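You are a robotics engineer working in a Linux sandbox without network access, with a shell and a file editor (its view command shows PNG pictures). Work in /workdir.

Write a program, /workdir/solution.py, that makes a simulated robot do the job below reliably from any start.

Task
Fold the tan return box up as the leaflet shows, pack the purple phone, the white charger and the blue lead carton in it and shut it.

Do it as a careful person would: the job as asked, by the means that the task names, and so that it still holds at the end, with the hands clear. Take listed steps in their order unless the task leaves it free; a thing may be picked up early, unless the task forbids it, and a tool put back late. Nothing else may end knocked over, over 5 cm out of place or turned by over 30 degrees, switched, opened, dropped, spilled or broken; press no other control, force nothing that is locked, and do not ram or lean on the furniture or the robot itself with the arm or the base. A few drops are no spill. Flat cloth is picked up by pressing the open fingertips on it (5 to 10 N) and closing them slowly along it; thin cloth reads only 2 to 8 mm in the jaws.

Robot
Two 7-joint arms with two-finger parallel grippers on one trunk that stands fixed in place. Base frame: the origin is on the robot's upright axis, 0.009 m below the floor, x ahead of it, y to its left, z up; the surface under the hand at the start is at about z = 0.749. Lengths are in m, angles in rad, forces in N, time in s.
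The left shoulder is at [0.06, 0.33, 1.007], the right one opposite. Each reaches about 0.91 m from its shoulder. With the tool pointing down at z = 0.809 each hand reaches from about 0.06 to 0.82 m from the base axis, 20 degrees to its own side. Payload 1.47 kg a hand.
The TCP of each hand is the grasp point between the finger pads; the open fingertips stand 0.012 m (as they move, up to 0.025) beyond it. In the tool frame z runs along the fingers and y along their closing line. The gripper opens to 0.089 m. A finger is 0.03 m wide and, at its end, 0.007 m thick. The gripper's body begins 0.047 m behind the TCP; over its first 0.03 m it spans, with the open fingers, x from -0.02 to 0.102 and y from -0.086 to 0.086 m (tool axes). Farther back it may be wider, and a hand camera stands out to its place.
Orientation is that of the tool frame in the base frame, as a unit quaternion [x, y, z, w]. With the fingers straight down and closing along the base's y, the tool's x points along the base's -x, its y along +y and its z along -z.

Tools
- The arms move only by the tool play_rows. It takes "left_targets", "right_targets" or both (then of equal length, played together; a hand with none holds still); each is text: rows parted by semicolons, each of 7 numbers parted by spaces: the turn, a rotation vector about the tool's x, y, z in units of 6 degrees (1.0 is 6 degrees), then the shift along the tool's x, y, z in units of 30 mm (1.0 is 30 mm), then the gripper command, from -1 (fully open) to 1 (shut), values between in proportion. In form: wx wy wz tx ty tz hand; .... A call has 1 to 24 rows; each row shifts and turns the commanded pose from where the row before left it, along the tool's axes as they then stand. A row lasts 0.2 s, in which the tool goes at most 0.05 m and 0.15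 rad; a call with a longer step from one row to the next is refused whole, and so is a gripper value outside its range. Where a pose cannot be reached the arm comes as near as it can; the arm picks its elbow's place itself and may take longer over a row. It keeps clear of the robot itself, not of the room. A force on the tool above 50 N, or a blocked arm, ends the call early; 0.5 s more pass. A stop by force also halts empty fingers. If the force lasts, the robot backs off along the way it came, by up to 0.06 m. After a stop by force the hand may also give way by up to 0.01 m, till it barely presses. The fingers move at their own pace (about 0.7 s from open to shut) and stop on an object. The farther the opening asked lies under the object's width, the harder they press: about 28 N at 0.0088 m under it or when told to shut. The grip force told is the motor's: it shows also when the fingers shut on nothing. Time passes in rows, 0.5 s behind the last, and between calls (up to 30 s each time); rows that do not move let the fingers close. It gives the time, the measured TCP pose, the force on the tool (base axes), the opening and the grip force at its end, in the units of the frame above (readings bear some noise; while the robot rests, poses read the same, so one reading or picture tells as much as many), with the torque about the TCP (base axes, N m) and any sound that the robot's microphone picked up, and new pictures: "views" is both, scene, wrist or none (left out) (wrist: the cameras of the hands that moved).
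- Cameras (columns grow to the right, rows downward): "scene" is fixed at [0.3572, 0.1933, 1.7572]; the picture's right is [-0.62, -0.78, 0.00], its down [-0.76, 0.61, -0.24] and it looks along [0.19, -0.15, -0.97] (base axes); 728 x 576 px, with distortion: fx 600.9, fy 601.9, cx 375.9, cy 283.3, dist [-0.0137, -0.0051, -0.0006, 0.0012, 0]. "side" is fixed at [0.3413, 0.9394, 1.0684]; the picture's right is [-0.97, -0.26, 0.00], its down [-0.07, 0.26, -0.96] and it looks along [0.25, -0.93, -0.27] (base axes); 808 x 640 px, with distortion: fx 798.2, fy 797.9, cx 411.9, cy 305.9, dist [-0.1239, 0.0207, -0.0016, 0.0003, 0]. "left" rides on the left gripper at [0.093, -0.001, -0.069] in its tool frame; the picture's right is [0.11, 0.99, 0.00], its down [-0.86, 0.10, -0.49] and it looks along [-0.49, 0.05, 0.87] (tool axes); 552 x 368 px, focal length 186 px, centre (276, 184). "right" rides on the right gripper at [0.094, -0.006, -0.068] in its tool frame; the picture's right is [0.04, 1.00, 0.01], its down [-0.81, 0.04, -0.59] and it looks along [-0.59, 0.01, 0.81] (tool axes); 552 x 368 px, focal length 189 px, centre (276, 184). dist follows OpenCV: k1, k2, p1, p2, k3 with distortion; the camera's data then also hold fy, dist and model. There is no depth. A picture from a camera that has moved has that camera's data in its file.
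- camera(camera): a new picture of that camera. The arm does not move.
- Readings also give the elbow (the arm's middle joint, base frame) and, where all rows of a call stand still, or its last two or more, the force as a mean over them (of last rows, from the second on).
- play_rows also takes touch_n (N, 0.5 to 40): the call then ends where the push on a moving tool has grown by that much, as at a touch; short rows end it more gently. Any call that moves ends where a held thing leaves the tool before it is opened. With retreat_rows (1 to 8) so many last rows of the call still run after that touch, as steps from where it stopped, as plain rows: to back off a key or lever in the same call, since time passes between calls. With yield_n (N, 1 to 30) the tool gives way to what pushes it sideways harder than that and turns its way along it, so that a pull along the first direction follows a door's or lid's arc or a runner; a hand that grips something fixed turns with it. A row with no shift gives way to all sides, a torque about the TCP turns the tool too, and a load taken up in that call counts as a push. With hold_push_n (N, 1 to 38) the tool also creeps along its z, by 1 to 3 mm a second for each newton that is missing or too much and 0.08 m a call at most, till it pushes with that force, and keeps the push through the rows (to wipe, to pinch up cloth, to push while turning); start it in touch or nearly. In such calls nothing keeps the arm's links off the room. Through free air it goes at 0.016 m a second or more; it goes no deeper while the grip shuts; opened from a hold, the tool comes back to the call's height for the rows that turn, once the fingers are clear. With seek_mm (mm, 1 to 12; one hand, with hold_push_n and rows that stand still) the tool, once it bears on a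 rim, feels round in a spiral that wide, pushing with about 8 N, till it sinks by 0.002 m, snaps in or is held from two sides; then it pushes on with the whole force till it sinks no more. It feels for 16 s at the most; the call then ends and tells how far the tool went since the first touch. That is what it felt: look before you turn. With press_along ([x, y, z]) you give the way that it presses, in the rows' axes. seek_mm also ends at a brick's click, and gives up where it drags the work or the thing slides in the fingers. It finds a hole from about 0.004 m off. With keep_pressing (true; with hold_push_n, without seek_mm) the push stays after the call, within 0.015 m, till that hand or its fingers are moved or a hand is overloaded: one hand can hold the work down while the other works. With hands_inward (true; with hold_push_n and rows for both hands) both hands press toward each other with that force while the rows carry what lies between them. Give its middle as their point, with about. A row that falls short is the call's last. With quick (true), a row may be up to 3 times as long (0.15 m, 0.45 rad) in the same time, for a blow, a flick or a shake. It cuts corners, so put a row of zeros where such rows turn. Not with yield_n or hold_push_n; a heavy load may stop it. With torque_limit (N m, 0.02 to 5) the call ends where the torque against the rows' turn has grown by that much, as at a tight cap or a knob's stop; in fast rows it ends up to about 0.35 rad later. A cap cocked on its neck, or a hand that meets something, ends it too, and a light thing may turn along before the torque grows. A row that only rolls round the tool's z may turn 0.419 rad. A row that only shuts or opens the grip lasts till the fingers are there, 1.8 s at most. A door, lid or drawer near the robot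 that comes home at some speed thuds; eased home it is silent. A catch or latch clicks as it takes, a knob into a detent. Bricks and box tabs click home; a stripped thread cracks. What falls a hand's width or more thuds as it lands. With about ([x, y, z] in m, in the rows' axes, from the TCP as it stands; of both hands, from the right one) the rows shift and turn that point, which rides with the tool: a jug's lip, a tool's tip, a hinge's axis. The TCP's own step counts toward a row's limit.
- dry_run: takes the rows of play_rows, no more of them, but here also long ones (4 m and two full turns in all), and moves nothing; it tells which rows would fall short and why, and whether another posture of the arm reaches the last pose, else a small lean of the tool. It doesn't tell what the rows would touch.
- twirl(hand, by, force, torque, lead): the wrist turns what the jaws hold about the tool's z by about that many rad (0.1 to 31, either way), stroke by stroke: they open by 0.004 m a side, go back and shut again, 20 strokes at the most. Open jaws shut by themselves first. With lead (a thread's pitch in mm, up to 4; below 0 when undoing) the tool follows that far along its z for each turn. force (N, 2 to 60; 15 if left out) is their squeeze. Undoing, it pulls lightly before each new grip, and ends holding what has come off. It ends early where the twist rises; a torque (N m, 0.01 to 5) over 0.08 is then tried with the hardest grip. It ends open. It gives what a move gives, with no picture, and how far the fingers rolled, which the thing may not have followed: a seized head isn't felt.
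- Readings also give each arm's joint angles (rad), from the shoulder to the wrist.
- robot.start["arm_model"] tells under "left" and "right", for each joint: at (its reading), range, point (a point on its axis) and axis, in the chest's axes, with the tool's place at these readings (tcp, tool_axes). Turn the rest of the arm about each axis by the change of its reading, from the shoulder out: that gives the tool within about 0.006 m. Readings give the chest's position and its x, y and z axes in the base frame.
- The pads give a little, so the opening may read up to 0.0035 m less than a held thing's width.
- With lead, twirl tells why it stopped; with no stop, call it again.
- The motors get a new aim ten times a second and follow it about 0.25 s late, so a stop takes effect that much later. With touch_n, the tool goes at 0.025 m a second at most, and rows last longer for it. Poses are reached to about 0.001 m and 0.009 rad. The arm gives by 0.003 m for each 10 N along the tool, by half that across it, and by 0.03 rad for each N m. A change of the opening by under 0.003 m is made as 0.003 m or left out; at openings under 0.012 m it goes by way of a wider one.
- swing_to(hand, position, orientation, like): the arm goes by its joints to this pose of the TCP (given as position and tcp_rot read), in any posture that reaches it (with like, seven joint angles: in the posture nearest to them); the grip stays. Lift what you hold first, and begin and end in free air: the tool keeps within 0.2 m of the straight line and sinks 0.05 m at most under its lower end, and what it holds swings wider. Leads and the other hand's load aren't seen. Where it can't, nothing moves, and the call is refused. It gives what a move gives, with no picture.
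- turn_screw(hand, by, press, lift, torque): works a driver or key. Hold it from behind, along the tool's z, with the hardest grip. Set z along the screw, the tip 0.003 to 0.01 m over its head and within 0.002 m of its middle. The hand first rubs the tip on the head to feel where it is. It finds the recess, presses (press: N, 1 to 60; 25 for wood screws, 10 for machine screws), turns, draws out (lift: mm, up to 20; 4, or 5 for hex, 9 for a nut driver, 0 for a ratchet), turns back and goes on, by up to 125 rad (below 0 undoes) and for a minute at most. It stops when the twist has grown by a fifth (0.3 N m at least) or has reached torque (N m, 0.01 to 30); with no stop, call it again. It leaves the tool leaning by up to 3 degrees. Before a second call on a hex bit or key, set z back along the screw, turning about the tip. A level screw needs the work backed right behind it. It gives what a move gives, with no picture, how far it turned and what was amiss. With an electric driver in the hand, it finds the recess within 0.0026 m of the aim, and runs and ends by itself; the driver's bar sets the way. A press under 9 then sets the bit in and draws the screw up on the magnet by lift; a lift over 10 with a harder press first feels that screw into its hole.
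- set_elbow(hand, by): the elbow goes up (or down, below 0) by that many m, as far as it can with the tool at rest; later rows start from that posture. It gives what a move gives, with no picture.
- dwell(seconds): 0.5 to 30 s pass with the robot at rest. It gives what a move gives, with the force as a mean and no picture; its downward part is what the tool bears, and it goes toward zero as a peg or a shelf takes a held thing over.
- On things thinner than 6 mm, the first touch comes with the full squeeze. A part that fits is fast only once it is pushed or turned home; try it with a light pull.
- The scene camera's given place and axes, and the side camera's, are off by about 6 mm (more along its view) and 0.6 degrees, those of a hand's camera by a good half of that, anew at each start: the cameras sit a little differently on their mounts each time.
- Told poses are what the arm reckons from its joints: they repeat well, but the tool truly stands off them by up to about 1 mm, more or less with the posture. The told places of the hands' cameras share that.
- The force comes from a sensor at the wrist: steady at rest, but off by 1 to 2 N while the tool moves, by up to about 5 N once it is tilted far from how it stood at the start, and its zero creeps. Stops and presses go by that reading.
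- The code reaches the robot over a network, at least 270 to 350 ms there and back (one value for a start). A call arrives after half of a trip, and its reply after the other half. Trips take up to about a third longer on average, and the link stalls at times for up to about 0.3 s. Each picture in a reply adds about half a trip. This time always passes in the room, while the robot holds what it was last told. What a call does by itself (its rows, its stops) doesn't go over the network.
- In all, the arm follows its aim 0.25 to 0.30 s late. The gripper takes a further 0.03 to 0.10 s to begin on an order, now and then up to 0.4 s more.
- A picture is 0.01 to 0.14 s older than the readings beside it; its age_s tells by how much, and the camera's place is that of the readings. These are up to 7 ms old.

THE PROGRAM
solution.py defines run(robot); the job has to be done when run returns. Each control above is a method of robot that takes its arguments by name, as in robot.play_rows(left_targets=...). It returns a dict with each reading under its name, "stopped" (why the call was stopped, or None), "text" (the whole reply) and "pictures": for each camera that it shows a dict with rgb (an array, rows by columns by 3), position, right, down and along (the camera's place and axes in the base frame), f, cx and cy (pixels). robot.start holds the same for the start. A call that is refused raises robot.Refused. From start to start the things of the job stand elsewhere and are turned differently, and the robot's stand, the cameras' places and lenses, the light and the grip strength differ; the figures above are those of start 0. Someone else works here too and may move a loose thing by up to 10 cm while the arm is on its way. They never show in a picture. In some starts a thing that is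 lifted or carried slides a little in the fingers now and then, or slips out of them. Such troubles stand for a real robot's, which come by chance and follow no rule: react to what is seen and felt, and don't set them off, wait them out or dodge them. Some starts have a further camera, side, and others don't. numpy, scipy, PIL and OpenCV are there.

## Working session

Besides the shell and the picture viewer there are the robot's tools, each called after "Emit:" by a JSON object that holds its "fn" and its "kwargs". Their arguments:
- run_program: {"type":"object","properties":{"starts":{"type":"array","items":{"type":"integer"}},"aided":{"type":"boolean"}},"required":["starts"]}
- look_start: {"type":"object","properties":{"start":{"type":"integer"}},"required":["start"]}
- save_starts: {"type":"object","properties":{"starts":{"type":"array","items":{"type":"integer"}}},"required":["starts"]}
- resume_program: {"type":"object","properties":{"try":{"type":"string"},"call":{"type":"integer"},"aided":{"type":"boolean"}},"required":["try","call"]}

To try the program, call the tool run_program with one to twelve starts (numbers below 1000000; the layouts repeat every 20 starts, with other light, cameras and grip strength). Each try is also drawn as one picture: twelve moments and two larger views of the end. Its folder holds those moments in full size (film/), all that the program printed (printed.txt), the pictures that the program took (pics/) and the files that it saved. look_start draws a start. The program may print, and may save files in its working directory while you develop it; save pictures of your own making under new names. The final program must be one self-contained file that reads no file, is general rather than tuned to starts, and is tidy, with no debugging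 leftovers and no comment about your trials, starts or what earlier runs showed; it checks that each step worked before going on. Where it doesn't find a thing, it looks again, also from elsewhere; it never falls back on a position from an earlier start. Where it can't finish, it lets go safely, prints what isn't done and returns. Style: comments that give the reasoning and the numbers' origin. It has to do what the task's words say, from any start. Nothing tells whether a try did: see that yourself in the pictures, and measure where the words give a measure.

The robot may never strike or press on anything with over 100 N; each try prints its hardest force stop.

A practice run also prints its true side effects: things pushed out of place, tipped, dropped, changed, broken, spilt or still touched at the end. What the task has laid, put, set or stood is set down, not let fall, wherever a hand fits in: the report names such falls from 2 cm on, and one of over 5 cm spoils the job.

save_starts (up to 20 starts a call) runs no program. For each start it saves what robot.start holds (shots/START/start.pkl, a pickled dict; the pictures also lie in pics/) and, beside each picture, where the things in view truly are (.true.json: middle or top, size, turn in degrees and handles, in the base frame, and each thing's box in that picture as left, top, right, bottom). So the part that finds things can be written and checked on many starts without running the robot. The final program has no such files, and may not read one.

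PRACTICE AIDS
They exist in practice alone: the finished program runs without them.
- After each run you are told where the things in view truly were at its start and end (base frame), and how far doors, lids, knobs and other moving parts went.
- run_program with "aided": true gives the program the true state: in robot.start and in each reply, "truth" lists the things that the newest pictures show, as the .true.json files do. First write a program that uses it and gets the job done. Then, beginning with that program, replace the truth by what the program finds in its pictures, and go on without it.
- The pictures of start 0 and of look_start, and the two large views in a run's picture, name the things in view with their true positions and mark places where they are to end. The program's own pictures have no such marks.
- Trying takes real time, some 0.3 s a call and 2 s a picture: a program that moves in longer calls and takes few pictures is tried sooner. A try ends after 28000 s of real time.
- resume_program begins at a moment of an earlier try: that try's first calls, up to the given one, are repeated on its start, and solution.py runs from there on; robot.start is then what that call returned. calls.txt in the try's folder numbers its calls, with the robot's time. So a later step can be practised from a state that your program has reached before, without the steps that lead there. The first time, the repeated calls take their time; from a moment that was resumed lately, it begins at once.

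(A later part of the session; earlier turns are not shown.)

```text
truly, at the start (base frame, m): tan return box middle [0.51, 0.053, 0.732], turned 29.0 degrees; purple phone middle [0.328, -0.187, 0.764], turned 171.0 degrees; tan return box inside top [0.509, 0.055, 0.734], turned 29.0 degrees; white charger middle [0.385, -0.241, 0.747], turned 22.0 degrees; blue lead carton middle [0.451, -0.296, 0.746], turned 113.0 degrees; red job board middle [0.41, -0.241, 0.743], turned 44.0 degrees; tan return box left back ear middle [0.367, 0.08, 0.732], turned to 0.0 degrees (shut 90.0, open 0.0); tan return box left side middle [0.411, -0.001, 0.732], turned to 0.0 degrees (shut 90.0, open 0.0); tan return box back wall middle [0.466, 0.135, 0.732], turned to -0.0 degrees (shut 90.0, open 0.0); tan return box left lid wing middle [0.331, 0.165, 0.732], turned to 0.0 degrees (shut 90.0, open 0.0); tan return box left front ear middle [0.456, -0.084, 0.732], turned to 0.0 degrees (shut 90.0, open 0.0); tan return box lid middle [0.423, 0.212, 0.732], turned to 0.0 degrees (shut 90.0, open 0.0); tan return box front wall middle [0.555, -0.029, 0.732], turned to -0.0 degrees (shut 90.0, open 0.0); tan return box wall top middle [0.566, -0.049, 0.732], turned to 0.0 degrees (shut 90.0, open 0.0); tan return box inner wall middle [0.576, -0.068, 0.732], turned to 0.0 degrees (shut 90.0, open 0.0); tan return box right back ear middle [0.565, 0.188, 0.732], turned to 0.0 degrees (shut 90.0, open 0.0)
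truly, at the end (base frame, m): tan return box middle [0.46, 0.041, 0.732], turned -7.0 degrees; purple phone middle [0.454, 0.006, 0.738], turned 82.0 degrees; tan return box inside top [0.46, 0.043, 0.734], turned -7.0 degrees; white charger middle [0.51, 0.071, 0.744], turned -7.0 degrees; blue lead carton middle [0.43, 0.082, 0.743], turned 173.0 degrees; tan return box wall top middle [0.451, -0.029, 0.77], turned to 89.8 degrees (shut 90.0, open 0.0); tan return box front wall middle [0.451, -0.033, 0.751], turned to 89.2 degrees (shut 90.0, open 0.0); tan return box lid flap middle [0.452, -0.021, 0.757], turned to 86.2 degrees (shut 90.0, open 0.0); tan return box inner wall middle [0.452, -0.026, 0.752], turned to 89.1 degrees (shut 90.0, open 0.0); tan return box left front ear middle [0.381, -0.02, 0.751], turned to 89.5 degrees (shut 90.0, open 0.0); tan return box right front ear middle [0.521, -0.038, 0.751], turned to 89.5 degrees (shut 90.0, open 0.0); tan return box lid middle [0.461, 0.048, 0.771], turned to 92.8 degrees (shut 90.0, open 0.0); red job board middle [0.41, -0.241, 0.743], turned 44.0 degrees; tan return box left lid wing middle [0.373, 0.057, 0.757], turned to 93.6 degrees (shut 90.0, open 0.0); tan return box right lid wing middle [0.549, 0.034, 0.757], turned to 93.2 degrees (shut 90.0, open 0.0); tan return box left side middle [0.367, 0.053, 0.751], turned to 89.3 degrees (shut 90.0, open 0.0)
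truly, parts that move: tan return box left back ear turns from 90 (shut) to 0 (open) degrees: 0 at the start, -74.6 to 145.3 on the way, 89.2 at the end; tan return box left side turns from 90 (shut) to 0 (open) degrees: 0 at the start, 0 to 159.3 on the way, 89.3 at the end; tan return box back wall turns from 90 (shut) to 0 (open) degrees: -0 at the start, -0.1 to 90.7 on the way, 86.5 at the end; tan return box left lid wing turns from 90 (shut) to 0 (open) degrees: 0 at the start, 0 to 161.7 on the way, 93.6 at the end; tan return box left front ear turns from 90 (shut) to 0 (open) degrees: 0 at the start, -74.6 to 148.8 on the way, 89.5 at the end; tan return box lid turns from 90 (shut) to 0 (open) degrees: 0 at the start, -1.5 to 92.9 on the way, 92.8 at the end; tan return box front wall turns from 90 (shut) to 0 (open) degrees: -0 at the start, -0 to 90.7 on the way, 89.2 at the end; tan return box wall top turns from 90 (shut) to 0 (open) degrees: 0 at the start, -0.1 to 98.1 on the way, 89.8 at the end
Trying to fold the left side up: the left side didn't come up.
Trying to fold the left side up: the left side didn't come up.
Trying to raise the back wall: the flap didn't come up.
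The box is folded, packed and shut.

start 309: the program ran to its end; ended at 898 s after 410 calls; force stops 0; side effects: none; picture: runs/084_start309/film.png
truly, at the start (base frame, m): tan return box middle [0.559, 0.057, 0.748], turned 23.0 degrees; purple phone middle [0.644, -0.215, 0.781], turned 116.0 degrees; tan return box inside top [0.558, 0.058, 0.749], turned 23.0 degrees; white charger middle [0.669, -0.271, 0.763], turned -164.0 degrees; blue lead carton middle [0.718, -0.334, 0.761], turned 31.0 degrees; tan return box left back ear middle [0.419, 0.098, 0.748], turned to 0.0 degrees (shut 90.0, open 0.0); tan return box left lid wing middle [0.391, 0.185, 0.748], turned to 0.0 degrees (shut 90.0, open 0.0); tan return box back wall middle [0.522, 0.143, 0.748], turned to -0.0 degrees (shut 90.0, open 0.0); tan return box lid middle [0.488, 0.224, 0.748], turned to -0.0 degrees (shut 90.0, open 0.0); tan return box left side middle [0.455, 0.012, 0.748], turned to 0.0 degrees (shut 90.0, open 0.0); tan return box lid flap middle [0.455, 0.3, 0.748], turned to 0.0 degrees (shut 90.0, open 0.0); tan return box right back ear middle [0.626, 0.186, 0.748], turned to 0.0 degrees (shut 90.0, open 0.0); tan return box right lid wing middle [0.582, 0.266, 0.748], turned to 0.0 degrees (shut 90.0, open 0.0); tan return box left front ear middle [0.492, -0.074, 0.748], turned to 0.0 degrees (shut 90.0, open 0.0); tan return box front wall middle [0.595, -0.029, 0.748], turned to -0.0 degrees (shut 90.0, open 0.0); tan return box right side middle [0.663, 0.101, 0.748], turned to 0.0 degrees (shut 90.0, open 0.0)
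truly, at the end (base frame, m): tan return box middle [0.546, 0.018, 0.748], turned -3.0 degrees; purple phone middle [0.542, -0.016, 0.753], turned 86.0 degrees; tan return box inside top [0.547, 0.019, 0.749], turned -3.0 degrees; blue lead carton middle [0.514, 0.057, 0.758], turned -3.0 degrees; tan return box wall top middle [0.543, -0.053, 0.786], turned to 87.0 degrees (shut 90.0, open 0.0); tan return box front wall middle [0.542, -0.057, 0.767], turned to 89.2 degrees (shut 90.0, open 0.0); tan return box lid flap middle [0.543, -0.045, 0.772], turned to 85.9 degrees (shut 90.0, open 0.0); tan return box inner wall middle [0.543, -0.05, 0.767], turned to 92.0 degrees (shut 90.0, open 0.0); tan return box left front ear middle [0.472, -0.049, 0.767], turned to 89.5 degrees (shut 90.0, open 0.0); tan return box right front ear middle [0.613, -0.057, 0.767], turned to 89.5 degrees (shut 90.0, open 0.0); tan return box lid middle [0.547, 0.025, 0.786], turned to 93.0 degrees (shut 90.0, open 0.0); tan return box left lid wing middle [0.46, 0.027, 0.772], turned to 99.8 degrees (shut 90.0, open 0.0); tan return box left side middle [0.452, 0.023, 0.767], turned to 88.9 degrees (shut 90.0, open 0.0); tan return box right lid wing middle [0.634, 0.017, 0.772], turned to 99.4 degrees (shut 90.0, open 0.0); tan return box right side middle [0.641, 0.012, 0.767], turned to 88.9 degrees (shut 90.0, open 0.0); tan return box back wall middle [0.551, 0.093, 0.767], turned to 86.7 degrees (shut 90.0, open 0.0)
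truly, parts that move: tan return box left back ear turns from 90 (shut) to 0 (open) degrees: 0 at the start, -72.6 to 146.2 on the way, 89.2 at the end; tan return box left lid wing turns from 90 (shut) to 0 (open) degrees: 0 at the start, -0.2 to 172 on the way, 99.8 at the end; tan return box back wall turns from 90 (shut) to 0 (open) degrees: -0 at the start, -0.1 to 90.7 on the way, 86.7 at the end; tan return box lid turns from 90 (shut) to 0 (open) degrees: -0 at the start, -2.4 to 93 on the way, 93 at the end; tan return box left side turns from 90 (shut) to 0 (open) degrees: 0 at the start, 0 to 158.8 on the way, 88.9 at the end; tan return box lid flap turns from 90 (shut) to 0 (open) degrees: 0 at the start, -21.8 to 100.9 on the way, 85.9 at the end; tan return box right back ear turns from 90 (shut) to 0 (open) degrees: 0 at the start, -73 to 150.6 on the way, 89.2 at the end; tan return box right lid wing turns from 90 (shut) to 0 (open) degrees: 0 at the start, 0 to 169.9 on the way, 99.4 at the end
The box is folded, packed and shut.
```

```bash
cd /workdir && sed -n 420,900p solution.py
```

```text
    """A frame on the table's near edge, x into the table: the line before the
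    box along which the dark floor meets the light top."""
    xs, ys = np.arange(-400., 0, 3), np.arange(-250., 300, 10)
    best = 0, None
    for yaw in np.arange(-30, 30.1, .5):
        frame = Frame(*box.origin, yaw)
        rises = []
        for view in views:
            pixels = view.project(frame.to_base(plane(xs, ys)))
            light, shown = np.log(sample(view.grey, pixels) + 1), view.shows(pixels, 1)
            rises.append(np.clip(light[4:] - light[:-4], 0, 1) * (shown[4:] & shown[:-4]))
        score = (np.max(rises, 0) + .2 * np.mean(rises, 0)).mean(1)
        if score.max() > best[0]:
            best = score.max(), frame.moved(xs[score.argmax() + 2])
    return best[1] if best[0] > .35 else None


def find_board(views, box):
    """The corners of the red board: the largest red patch near the box's front."""
    steps = np.arange(-500., 500, 4)
    points = box.to_base((0, -250, 0)) + plane(steps, steps, BOARD_HEIGHT)
    red = np.max([sample(view.red, view.project(points)) for view in views], 0) > .5
    red = cv2.morphologyEx(red.astype(np.uint8), cv2.MORPH_OPEN, np.ones((3, 3)))
    count, labels, stats, _ = cv2.connectedComponentsWithStats(cv2.dilate(red, np.ones((7, 7))))
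    if count < 2:
        return None
    patch = points[(labels == 1 + stats[1:, 4].argmax()) & (red > 0)]
    outline = cv2.minAreaRect(patch[:, :2].astype(np.float32))
    # The board measures about 170 by 240; much less is only a part of it.
    if min(outline[1]) < 130 or max(outline[1]) < 195:
        return None
    return np.c_[cv2.boxPoints(outline), np.full(4, patch[0, 2])]


# ---------------------------------------------------------------- seeing the three things

# Usual length, width and thickness; each thing may be some percent larger or smaller as a whole.
SIZES = {'phone': (124, 58, 8.5), 'charger': (44, 36.5, 22), 'carton': (82, 46.5, 18)}
EDGE_RADII = {'phone': 4, 'charger': 4, 'carton': 1}
COMPASS = np.array([heading(angle)[:2] for angle in range(0, 360, 10)]).T


class Thing:
    """A block whose measure number `up` is the one nearest to upright.  Its axes
    run along its length, width and height as it lies."""

    def __init__(self, name, up, middle, axes, scale=1.):
        self.name, self.up, self.middle, self.axes, self.scale = name, up, middle, axes, scale
        self.size = self.length, self.width, self.height = scale * np.r_[np.delete(SIZES[name], up), SIZES[name][up]]

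    def corners(self, inset=0):
        return self.middle + vec(*itertools.product((-1, 1), repeat=3)) * (self.size / 2 - inset) @ self.axes.T

    def prism(self):
        return Prism(rectangle(self.length, self.width)[:, :2], self.height, self.axes,
                     self.middle - self.height / 2 * self.axes[:, 2])

    def misfit(self, view, extents):
        """How far its image reaches beyond a patch's extents in the directions of the compass."""
        radius = EDGE_RADII[self.name]
        corners = self.corners(radius)
        rounding = radius * view.focus[0] / np.maximum((corners - view.eye) @ view.axes[:, 2], 1)
        excess = view.project(corners) @ COMPASS + rounding[:, None] - extents
        whole, top = excess.max(0), excess[1::2].max(0) - .5
        # The charger's shaded sides and the phone's mirroring screen may be lost against the ground.
        return whole if self.name == 'carton' else np.where(abs(top) + .7 < abs(whole), top, whole)


def morph(mask, operation, size):
    disc = cv2.getStructuringElement(cv2.MORPH_ELLIPSE, (size, size))
    return cv2.morphologyEx(mask.astype(np.uint8), operation, disc)


def thing_mask(view, name, grounds):
    """The pixels that may be the thing; `grounds` are the table, the board and the room in the box."""
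    rays = view.rays(np.indices(view.grey.shape)[::-1].transpose(1, 2, 0))
    table, board, box = [morph(covered(view, [ground], rays), cv2.MORPH_ERODE, 7) for ground in grounds]
    if name == 'phone':
        # Its back is purple.  Its screen is as black as the floor beside the table, save for
        # glare, which shows as grey in the tan box.
        purple = (view.yellow < -.33) & (view.warm > .08) & (view.rgb[..., 2] > .14 * view.white)
        screen = (table & (view.grey < (.15 - .02 * view.red) * view.white)) | (box & (view.yellow < .08))
        mask = purple | morph(screen, cv2.MORPH_OPEN, 7)
    elif name == 'carton':
        mask = (view.warm + view.yellow < -.25) & (view.warm < -.03) & (view.rgb[..., 2] > .14 * view.white)
    else:
        # White shows by its colour only before the board and the box.
        # On the plain table, which is as white, it shows by its rims, which are lighter than its shadow.
        white = (abs(view.warm - .03) < .1) & (abs(view.yellow) < .09) & (view.lit > 0)
        inner = morph(white, cv2.MORPH_ERODE, 5).astype(np.float32)
        around = cv2.GaussianBlur(view.grey * inner, (0, 0), 3) / (cv2.GaussianBlur(inner, (0, 0), 3) + 1e-6)
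        rims = morph(inner * cv2.GaussianBlur(view.grey, (0, 0), .5) > 1.035 * around, cv2.MORPH_CLOSE, 3)
        _, labels, stats, _ = cv2.connectedComponentsWithStats(rims)
        rims &= stats[labels, 4] > 20
        mask = morph((board | box) & white, cv2.MORPH_OPEN, 5) | rims
        mask = morph(morph(mask, cv2.MORPH_CLOSE, 21), cv2.MORPH_OPEN, 7)
    return cv2.medianBlur(mask.astype(np.uint8), 3)


def patch_extents(view, mask, thing):
    """The extents of the largest patch round the line of sight to a thing, or None."""
    pixels = np.c_[columns, rows]
    labels = cv2.connectedComponents(cv2.dilate(mask, None))[1][rows, columns]
    near = norm(np.cross(view.rays(pixels), thing.middle - view.eye)) < thing.size.max() / 2
    if near.sum() < 30:
        return None
    return (pixels[labels == np.bincount(labels[near]).argmax()] @ COMPASS).max(0) + 1.3


def fit_thing(views, masks, name, spot):
    """The block near a spot that best explains the patches, or None where none does.

    Glare and things in front take bites out of a patch, so extents that
    disagree count for little.  A level block is preferred to a tilted one.
    """
    guesses = [Thing(name, up, spot, turn(yaw * Z)) for yaw in (0, 45, 90, 135) for up in range(3)
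               if SIZES[name][up] < 60]
    seen = [(view, patch_extents(view, mask, guesses[0])) for view, mask in zip(views, masks)]
    seen = [pair for pair in seen if pair[1] is not None]
    if len(seen) < 2:
        return None

    def changed(change, guess, tilted):
        axes = turn(change[3:6] * (tilted, tilted, 1)) @ guess.axes
        return Thing(name, guess.up, spot + change[:3], axes, 1 + change[6] / 100)

    def errors(change, *model):
        return np.concatenate([changed(change, *model).misfit(*pair) for pair in seen] + [change[6:] / 4])

    fits = []
    for model in itertools.product(guesses, (False, True)):
        fit = least_squares(errors, np.zeros(7), loss='soft_l1', max_nfev=15, args=model)
        fit = least_squares(errors, fit.x, loss='cauchy', max_nfev=15, args=model)
        thing = changed(fit.x, *model)
        if abs(thing.scale - 1) < .17 and thing.axes[2, 2] > cos(50):
            fits.append((fit.cost * (1.6 if model[1] else 1), np.mean(abs(fit.fun) < 2) - .1 * model[1], thing))
    _, agreement, thing = min(fits, key=lambda fit: fit[0], default=(0, 0, None))
    return thing if agreement > .57 else None


def find_thing(views, name, grounds, points):
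    """Seek a thing at those of the points where the views agree on its colour."""
    masks = [thing_mask(view, name, grounds) for view in views]
    votes = sum(np.sqrt(cv2.blur(sample(mask, view.project(points)), (9, 9)).clip(0))
                for view, mask in zip(views, masks))
    for _ in range(4):
        spot = points[np.unravel_index(votes.argmax(), votes.shape)]
        thing = fit_thing(views, masks, name, spot)
        if thing and abs(thing.corners()[:, 2].min() - spot[2]) < 28:
            return thing
        votes[norm(points - spot) < 50] = 0
    return None


# ---------------------------------------------------------------- the arms

PAD = 6.5           # a fingertip's thickness
HALF_FINGER = 15    # half a finger's width
LOST_WAY = 3.5      # how far a sideways push goes before it bears: the joints stick and the pads give
OPEN = 88.8         # the widest opening
ARM = 649           # from shoulder to wrist, stretched
SHOULDERS = {LEFT: vec(60, 330, 1007), RIGHT: vec(60, -330, 1007)}


def beyond(gap):
    """How far the fingertips stand beyond the TCP; they swing on 55 mm links."""
    return np.sqrt(55 ** 2 - (gap / 2 - 9.2) ** 2) - 29.4


def lowest_corner(axes):
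    """The point of the shut fingertips that meets the table first."""
    return vec(HALF_FINGER, 5, 0) * np.sign(-axes[2].round(3))


def underside(width, gap):
    """Points round the parts of the hand that lead when it comes down with that gap and
    closes to that width: pads, their backings, the links, the body, the drive.  They lie
    2 outside the parts, in tool axes from the middle between the fingertips."""
    parts = [(-17, 17, width / 2, gap / 2 + PAD + 2, 0), (-17, 17, width / 2, gap / 2 + 15, -13),
             (-27, 27, 0, gap / 2 + 27, -45), (-30, 104, 0, gap / 2 + 44, -72), (-62, 0, 0, 45, -110)]
    half = np.concatenate([perimeter(vec((a, c, z), (b, c, z), (b, d, z), (a, d, z)), 14) for a, b, c, d, z in parts])
    return np.r_[half, half * (1, -1, 1)]


class Way:
    """A waypoint: the tool's point `at` (tool axes, from the middle between the
    fingertips) lies at `point` and pushes with the force `push`.  The fingers
    stand `gap` apart and are told to close `squeeze` more.  The hand comes by
    at most `step` a row."""

    def __init__(self, point, axes, gap=0, at=(0, 0, 0), step=40, push=(0, 0, 0), squeeze=0):
        self.point, self.axes, self.step, self.push = vec(*point), axes, step, vec(*push)
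        self.at, self.opening = vec(*at) + beyond(gap) * Z, gap - squeeze


class Arms:
    """Plays waypoints that are given in `frame`."""

    def __init__(self, robot):
        self.robot, self.reading, self.frame = robot, robot.start, Frame()
        self.model = robot.start['arm_model']
        # Rows go on from the commanded pose, which no reading tells, so it is kept here.
        self.aim = {hand: self.pose(hand) for hand in HANDS}
        self.opening = {hand: self.gap(hand) for hand in HANDS}
        self.height_error = dict.fromkeys(HANDS, 0.)
        self.clicks = 0

    def pose(self, hand):
        return (1000 * vec(*self.reading[hand + '_position']),
                Rotation.from_quat(self.reading[hand + '_tcp_rot']).as_matrix())

    def gap(self, hand):
        return 1000 * self.reading[hand + '_finger_gap']

    def grip_force(self, hand):
        return self.reading[hand + '_gripper_force']

    def force(self, hand):
        return vec(*self.reading[hand + '_wrist_force']) @ self.frame.axes

    def tip(self, hand, at=(0, 0, 0)):
        position, axes = self.pose(hand)
        return self.frame.from_base(position + axes @ (at + beyond(self.gap(hand)) * Z)) - self.height_error[hand] * Z

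    def body(self, hand):
        """The hand behind its fingers, with its camera and the wrist."""
        position, axes = self.pose(hand)
        return Prism(rectangle(180, 100)[:, :2] + (25, 0), 290, axes, position - 320 * axes[:, 2])

    def here(self, hand, shift=(0, 0, 0), opening=None, step=40, relaxed=False):
        """A waypoint off the commanded pose or, relaxed, off the measured one."""
        position, axes = self.pose(hand) if relaxed else self.aim[hand]
        opening = self.opening[hand] if opening is None else opening
        point = self.frame.from_base(position) - self.height_error[hand] * Z + shift
        return Way(point, self.frame.axes.T @ axes, opening, -beyond(opening) * Z, step)

    def give(self, hand, axes, at, force):
        """How far the tool shifts and turns under a force at its point `at`.

        The stiffnesses (N m/rad of joints, trunk and tool, N/m along and across
        the tool) come from presses on a table.  The shift is kept to 25 mm, as
        an arm that lags its aim by more counts as blocked.
        """
        model, spin, shift, joints = self.model[hand], np.eye(3), np.zeros(3), []
        for axis, point, angle in zip(model['axis'], model['point'],
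                                      np.subtract(self.reading[hand + '_joint angles'], model['at'])):
            axis, point = spin @ axis, spin @ point + shift
            step = turn(np.degrees(angle) * axis)
            spin, shift = step @ spin, step @ (shift - point) + point
            joints.append((axis, point))
        tcp = spin @ model['tcp'] + shift
        jacobian = np.array([np.r_[np.cross(axis, tcp - point), axis]
                             for axis, point in joints + [(axis, -Z) for axis in (X, Y, Z)]])
        load = np.r_[force, np.cross(axes @ at / 1000, force)]
        along = axes[:, 2] * (axes[:, 2] @ force)
        bend = (jacobian @ load / vec(1540, 1210, 915, 645, 430, 720, 230, 10700, 10700, 4870)) @ jacobian
        bend += np.r_[along / 3990 + (force - along) / 11090, load[3:] / 31.3]
        bend *= .025 / max(norm(bend[:3]), .025)
        return 1000 * bend[:3], np.degrees(bend[3:])

    def command(self, hand, way, lean=0):
        """The TCP's pose to command for a waypoint, with the wrist leant so much more toward the shoulder."""
        point = self.frame.to_base(way.point) + self.height_error[hand] * Z
        axes = turn(lean * heading(azimuth(SHOULDERS[hand] - point) + 90)) @ self.frame.axes @ way.axes
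        shift, twist = self.give(hand, axes, way.at, self.frame.axes @ way.push)
        return point - axes @ way.at + shift, turn(twist) @ axes

    def slack(self, hand, way, lean=0):
        """The reach that is left.  The wrist sits 247 behind the TCP and 76 to the side."""
        position, axes = self.command(hand, way, lean)
        arm = position - 247 * axes[:, 2] - SHOULDERS[hand]
        along = arm @ axes[:, 2]
        return ARM - np.hypot(along, norm(arm - along * axes[:, 2]) - 76)

    def target(self, hand, way):
        """A straight arm may snap through at the elbow, so the wrist leans till 10 of reach are left."""
        lean = next((lean for lean in np.arange(0, 25, .5) if self.slack(hand, way, lean) > 10), 25)
        return self.command(hand, way, lean)

    def leaning(self, hand, camera, point):
        """Tool axes for work near a point, leant toward the shoulder as far as reach asks."""
        home = azimuth(self.frame.from_base(SHOULDERS[hand]) - point)
        for lean in range(0, 41, 4):
            if self.slack(hand, Way(point, tool(camera, lean, home))) > 25:
                break
        return tool(camera, lean, home)

    @staticmethod
    def split(hand, axes):
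        """The camera's azimuth, in the range that the last joint allows, and the lean."""
        lean = np.degrees(np.arccos(min(-axes[2, 2], 1))) * heading(azimuth(-axes[:, 2]) + 90)
        middle = 330 if hand == LEFT else 30
        return middle + wrap(azimuth(turn(-lean) @ axes[:, 0]) - middle), lean

    def steps(self, hand, start, goal, opening, at=np.zeros(3), step=30, least=1):
        """Poses from start to goal, within a row's limits of 50 mm and 8.6 degrees."""
        (camera_a, lean_a), (camera_b, lean_b) = self.split(hand, start[1]), self.split(hand, goal[1])
        a, b = start[0] + start[1] @ at, goal[0] + goal[1] @ at
        count = max(least, int(np.ceil(max(norm(b - a) / step, abs(camera_b - camera_a) / 7.6,
                                           norm(lean_b - lean_a) / 7.5) - 1e-6)))
        while True:
            poses = []
            for k in np.arange(1, count + 1) / count:
                axes = turn(lean_a + k * (lean_b - lean_a)) @ tool(camera_a + k * (camera_b - camera_a))
                poses.append((a + k * (b - a) - axes @ at, axes, opening))
            if all(norm(q[0] - p[0]) < 48 and norm(turn_vector(p[1].T @ q[1])) < 8.4
                   for p, q in zip([start] + poses, poses)):
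                return poses
            count += 1

    def move(self, hand, *ways, **options):
        return self.move_both({hand: ways}, **options)

    def move_both(self, ways, in_step=False, **options):
        """Go through each hand's waypoints, if asked in step; True if a touch ended the move."""
        paths = {hand: [self.aim[hand]] for hand in ways}
        for stage in itertools.zip_longest(*ways.values()):
            legs = {hand: (paths[hand][-1], self.target(hand, way), way.opening, way.at, way.step)
                    for hand, way in zip(ways, stage) if way}
            least = max(len(self.steps(hand, *leg)) for hand, leg in legs.items()) if in_step else 1
            for hand, leg in legs.items():
                paths[hand] += self.steps(hand, *leg, least)
        return self.play({hand: path[1:] for hand, path in paths.items()}, **options)

    def rows(self, hand, path):
        rows = []
        for position, axes, opening in path:
            last_position, last_axes = self.aim[hand]
            numbers = (*turn_vector(last_axes.T @ axes) / 6, *(position - last_position) @ last_axes / 30,
                       np.clip(1 - 2 * opening / OPEN, -1, 1))
            rows.append(' '.join(f'{n:.5f}' for n in numbers))
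            self.aim[hand], self.opening[hand] = (position, axes), opening
        return ';'.join(rows)

    def play(self, paths, carrying=False, **options):
        while count := max(map(len, paths.values())):
            paths = {hand: path + path[-1:] * (count - len(path)) for hand, path in paths.items()}
            self.call('play_rows', **{hand + '_targets': self.rows(hand, path[:24]) for hand, path in paths.items()},
                      **options)
            stop, aimed = self.reading['stopped'], self.aim
            short = re.search(r'.*out of reach.*', self.reading['text'])
            if not stop and not short:
                paths = {hand: path[24:] for hand, path in paths.items()}
                continue
            # A stop makes the measured poses the commanded ones, and so ends any press.
            self.aim = {hand: self.pose(hand) if stop or hand in paths else aimed[hand] for hand in HANDS}
            if stop and 'touch_n' in options and 'as much as was asked' in stop:
                return True
            if short or carrying or 'left the tool' not in stop:
                raise Trouble(stop or short[0])
            # Card that slides off a spread finger reads like a lost load; go on from there.
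            row = re.search(r'row (\d+)', stop)
            done = min(int(row[1]) if row else 24, count - 1)
            paths = {hand: paths[hand][done:] if hand in paths else [(*aimed[hand], self.opening[hand])]
                     for hand in HANDS}
            paths = {hand: self.steps(hand, self.aim[hand], path[0], path[0][2]) + path[1:]
                     for hand, path in paths.items()}
        return False

    def call(self, control, **arguments):
        try:
            self.reading = getattr(self.robot, control)(**arguments)
        except self.robot.Refused as refusal:
            raise Trouble(f'{control} was refused: {refusal}') from refusal
        self.clicks += sum(line.count('click') for line in self.reading['text'].splitlines() if 'heard' in line)

    def wait(self, seconds):
        self.call('dwell', seconds=seconds)

    def set_grip(self, hand, opening):
        self.move(hand, self.here(hand, opening=opening))

    def settle(self, hand):
        """For a hand in free air: drop an error in the kept aim."""
        if norm(self.pose(hand)[0] - self.aim[hand][0]) > 1.8:
            self.aim[hand] = self.pose(hand)

    def swing(self, hand, way):
        """Go to a waypoint with the elbow up, clear of the wall and of the other arm."""
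        position, axes = self.target(hand, way)
        sign, out = (-1 if hand == LEFT else 1), azimuth(position - SHOULDERS[hand])
        roll = np.radians(wrap(out - self.split(hand, axes)[0]))
        self.call('swing_to', hand=hand, position=list(position / 1000),
                  orientation=list(Rotation.from_matrix(axes).as_quat()),
                  like=[sign * np.radians(out), .5, 0, 1.5, 0, 1.1, sign * roll])
        self.aim[hand] = position, axes
        self.settle(hand)
        if self.reading['stopped']:
            raise Trouble(self.reading['stopped'])


# ---------------------------------------------------------------- folding

# How the front's three creases stand by themselves after each stage.
FRONT = {stage: dict(zip(('front wall', 'wall top', 'inner wall'), angles)) for stage, angles in
         {'flat': (0, 0, 0), 'prised': (0, 13, 0), 'lifted': (20, 13, 0), 'raised': (50, 31, 0), 'rolled': (52, 57, 32),
          'locked': (89, 86, 94)}.items()}
# The slope to which the raised lid springs back, and how back wall and lid may stand.
SLOPE = 42.5
LID = [{'back wall': wall, 'lid': lid} for wall, lid in
       ((0, 0), (15, 0), (30, 0), (43, 0), (55, 0), (15, 25), (30, 25), (50, 25), (50, 50), (70, 70), (88, 92))]
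BEHIND_LID = Way((0, 260, 210), tool(0), 30)


class Crease:
    """Where a panel is worked: a point of its crease, and the panel's width from there."""

    def __init__(self, name, v, width):
        (u, _), self.out = PANELS[name][1:3]
        self.name, self.width = name, width
        self.pivot, self.outward = vec(u, v, CARD / 2), heading(self.out)

    def along(self, angle):
        return self.outward * cos(angle) + Z * sin(angle)

    def onward(self, angle):
        return Z * cos(angle) - self.outward * sin(angle)

    def point(self, angle, short=0):
        """On the face that is pushed, `short` of the free edge."""
        return self.pivot + (self.width - short) * self.along(angle) - CARD / 2 * self.onward(angle)


def front_point(wall, top, inner, out, off=0):
    """A point `out` along the inner wall, `off` its outer face, when the front's
    three creases are bent so; and the way that a push on that face goes."""
    def along(angle):
        return vec(0, -cos(angle), sin(angle))
    total = wall + top + inner
    onward = along(total + 90)
    return (vec(0, -74.1, CARD / 2) + 38.1 * along(wall) + 6.7 * along(wall + top) + out * along(total)
            - (CARD / 2 + off) * onward), onward


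def lid_point(wall, slope, out):
    """A point on the lid's outer face, with the back wall and the lid at these slopes."""
    return (vec(0, 74.1, CARD / 2) + 38 * vec(0, cos(wall), sin(wall)) + out * vec(0, cos(slope), sin(slope))
            + CARD / 2 * vec(0, sin(slope), -cos(slope)))


def on_flap(slope, bent=0, gap=0, off=(0, 0, 0), pull=0, step=25):
    """The waypoint astride the flap, with the lid at that slope and the flap bent so far.
    On the table there is no room beneath it, so the lower finger keeps close to it."""
    along = vec(0, cos(slope), sin(slope))
    return Way(vec(0, 74.1, CARD / 2) + 175.8 * along + off, tool(0, 90 - slope - bent, 90), gap,
               (0, min(CARD - gap, 0) / 2 * (slope == 0), 7), step, pull * along)


def clearance(frame, zones, board):
    """How far the board keeps off zones (half width, least v, greatest v) of a frame."""
    rim = frame.from_base(perimeter(board, 30))
    return min(np.max([abs(rim[:, 0]) - half, low - rim[:, 1], rim[:, 1] - high], 0).min()
               for half, low, high in zones)


class Folder:
    """Finds the box and folds it.  `arms.frame` is the box's frame as last seen."""

    def __init__(self, robot):
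        self.robot, self.arms = robot, Arms(robot)
        self.casts = {name: colour_cast(picture['rgb']) for name, picture in robot.start['pictures'].items()}
        self.mounts = {}
        self.angles = {}
        self.doubts = []
        self.holding = None
        self.place = self.packing_place = self.board = self.edge = None

    # ------------------------------------------------------------ looking

    def view(self, camera):
        return View(self.robot.camera(camera=camera)['pictures'][camera], self.casts[camera],
                    self.mounts.get(camera, np.zeros(6)), [self.arms.body(hand) for hand in HANDS if hand != camera])

    def doubt(self, *names, angles=range(0, 110, 10)):
        """Have the next looks measure these creases."""
        self.doubts = [[{name: angle} for angle in angles] for name in names]

    def look(self, reach=12):
        """Measure the box's place anew, and the creases that are in doubt."""
        frame, angles, loose = self.arms.frame, self.angles, ()
```

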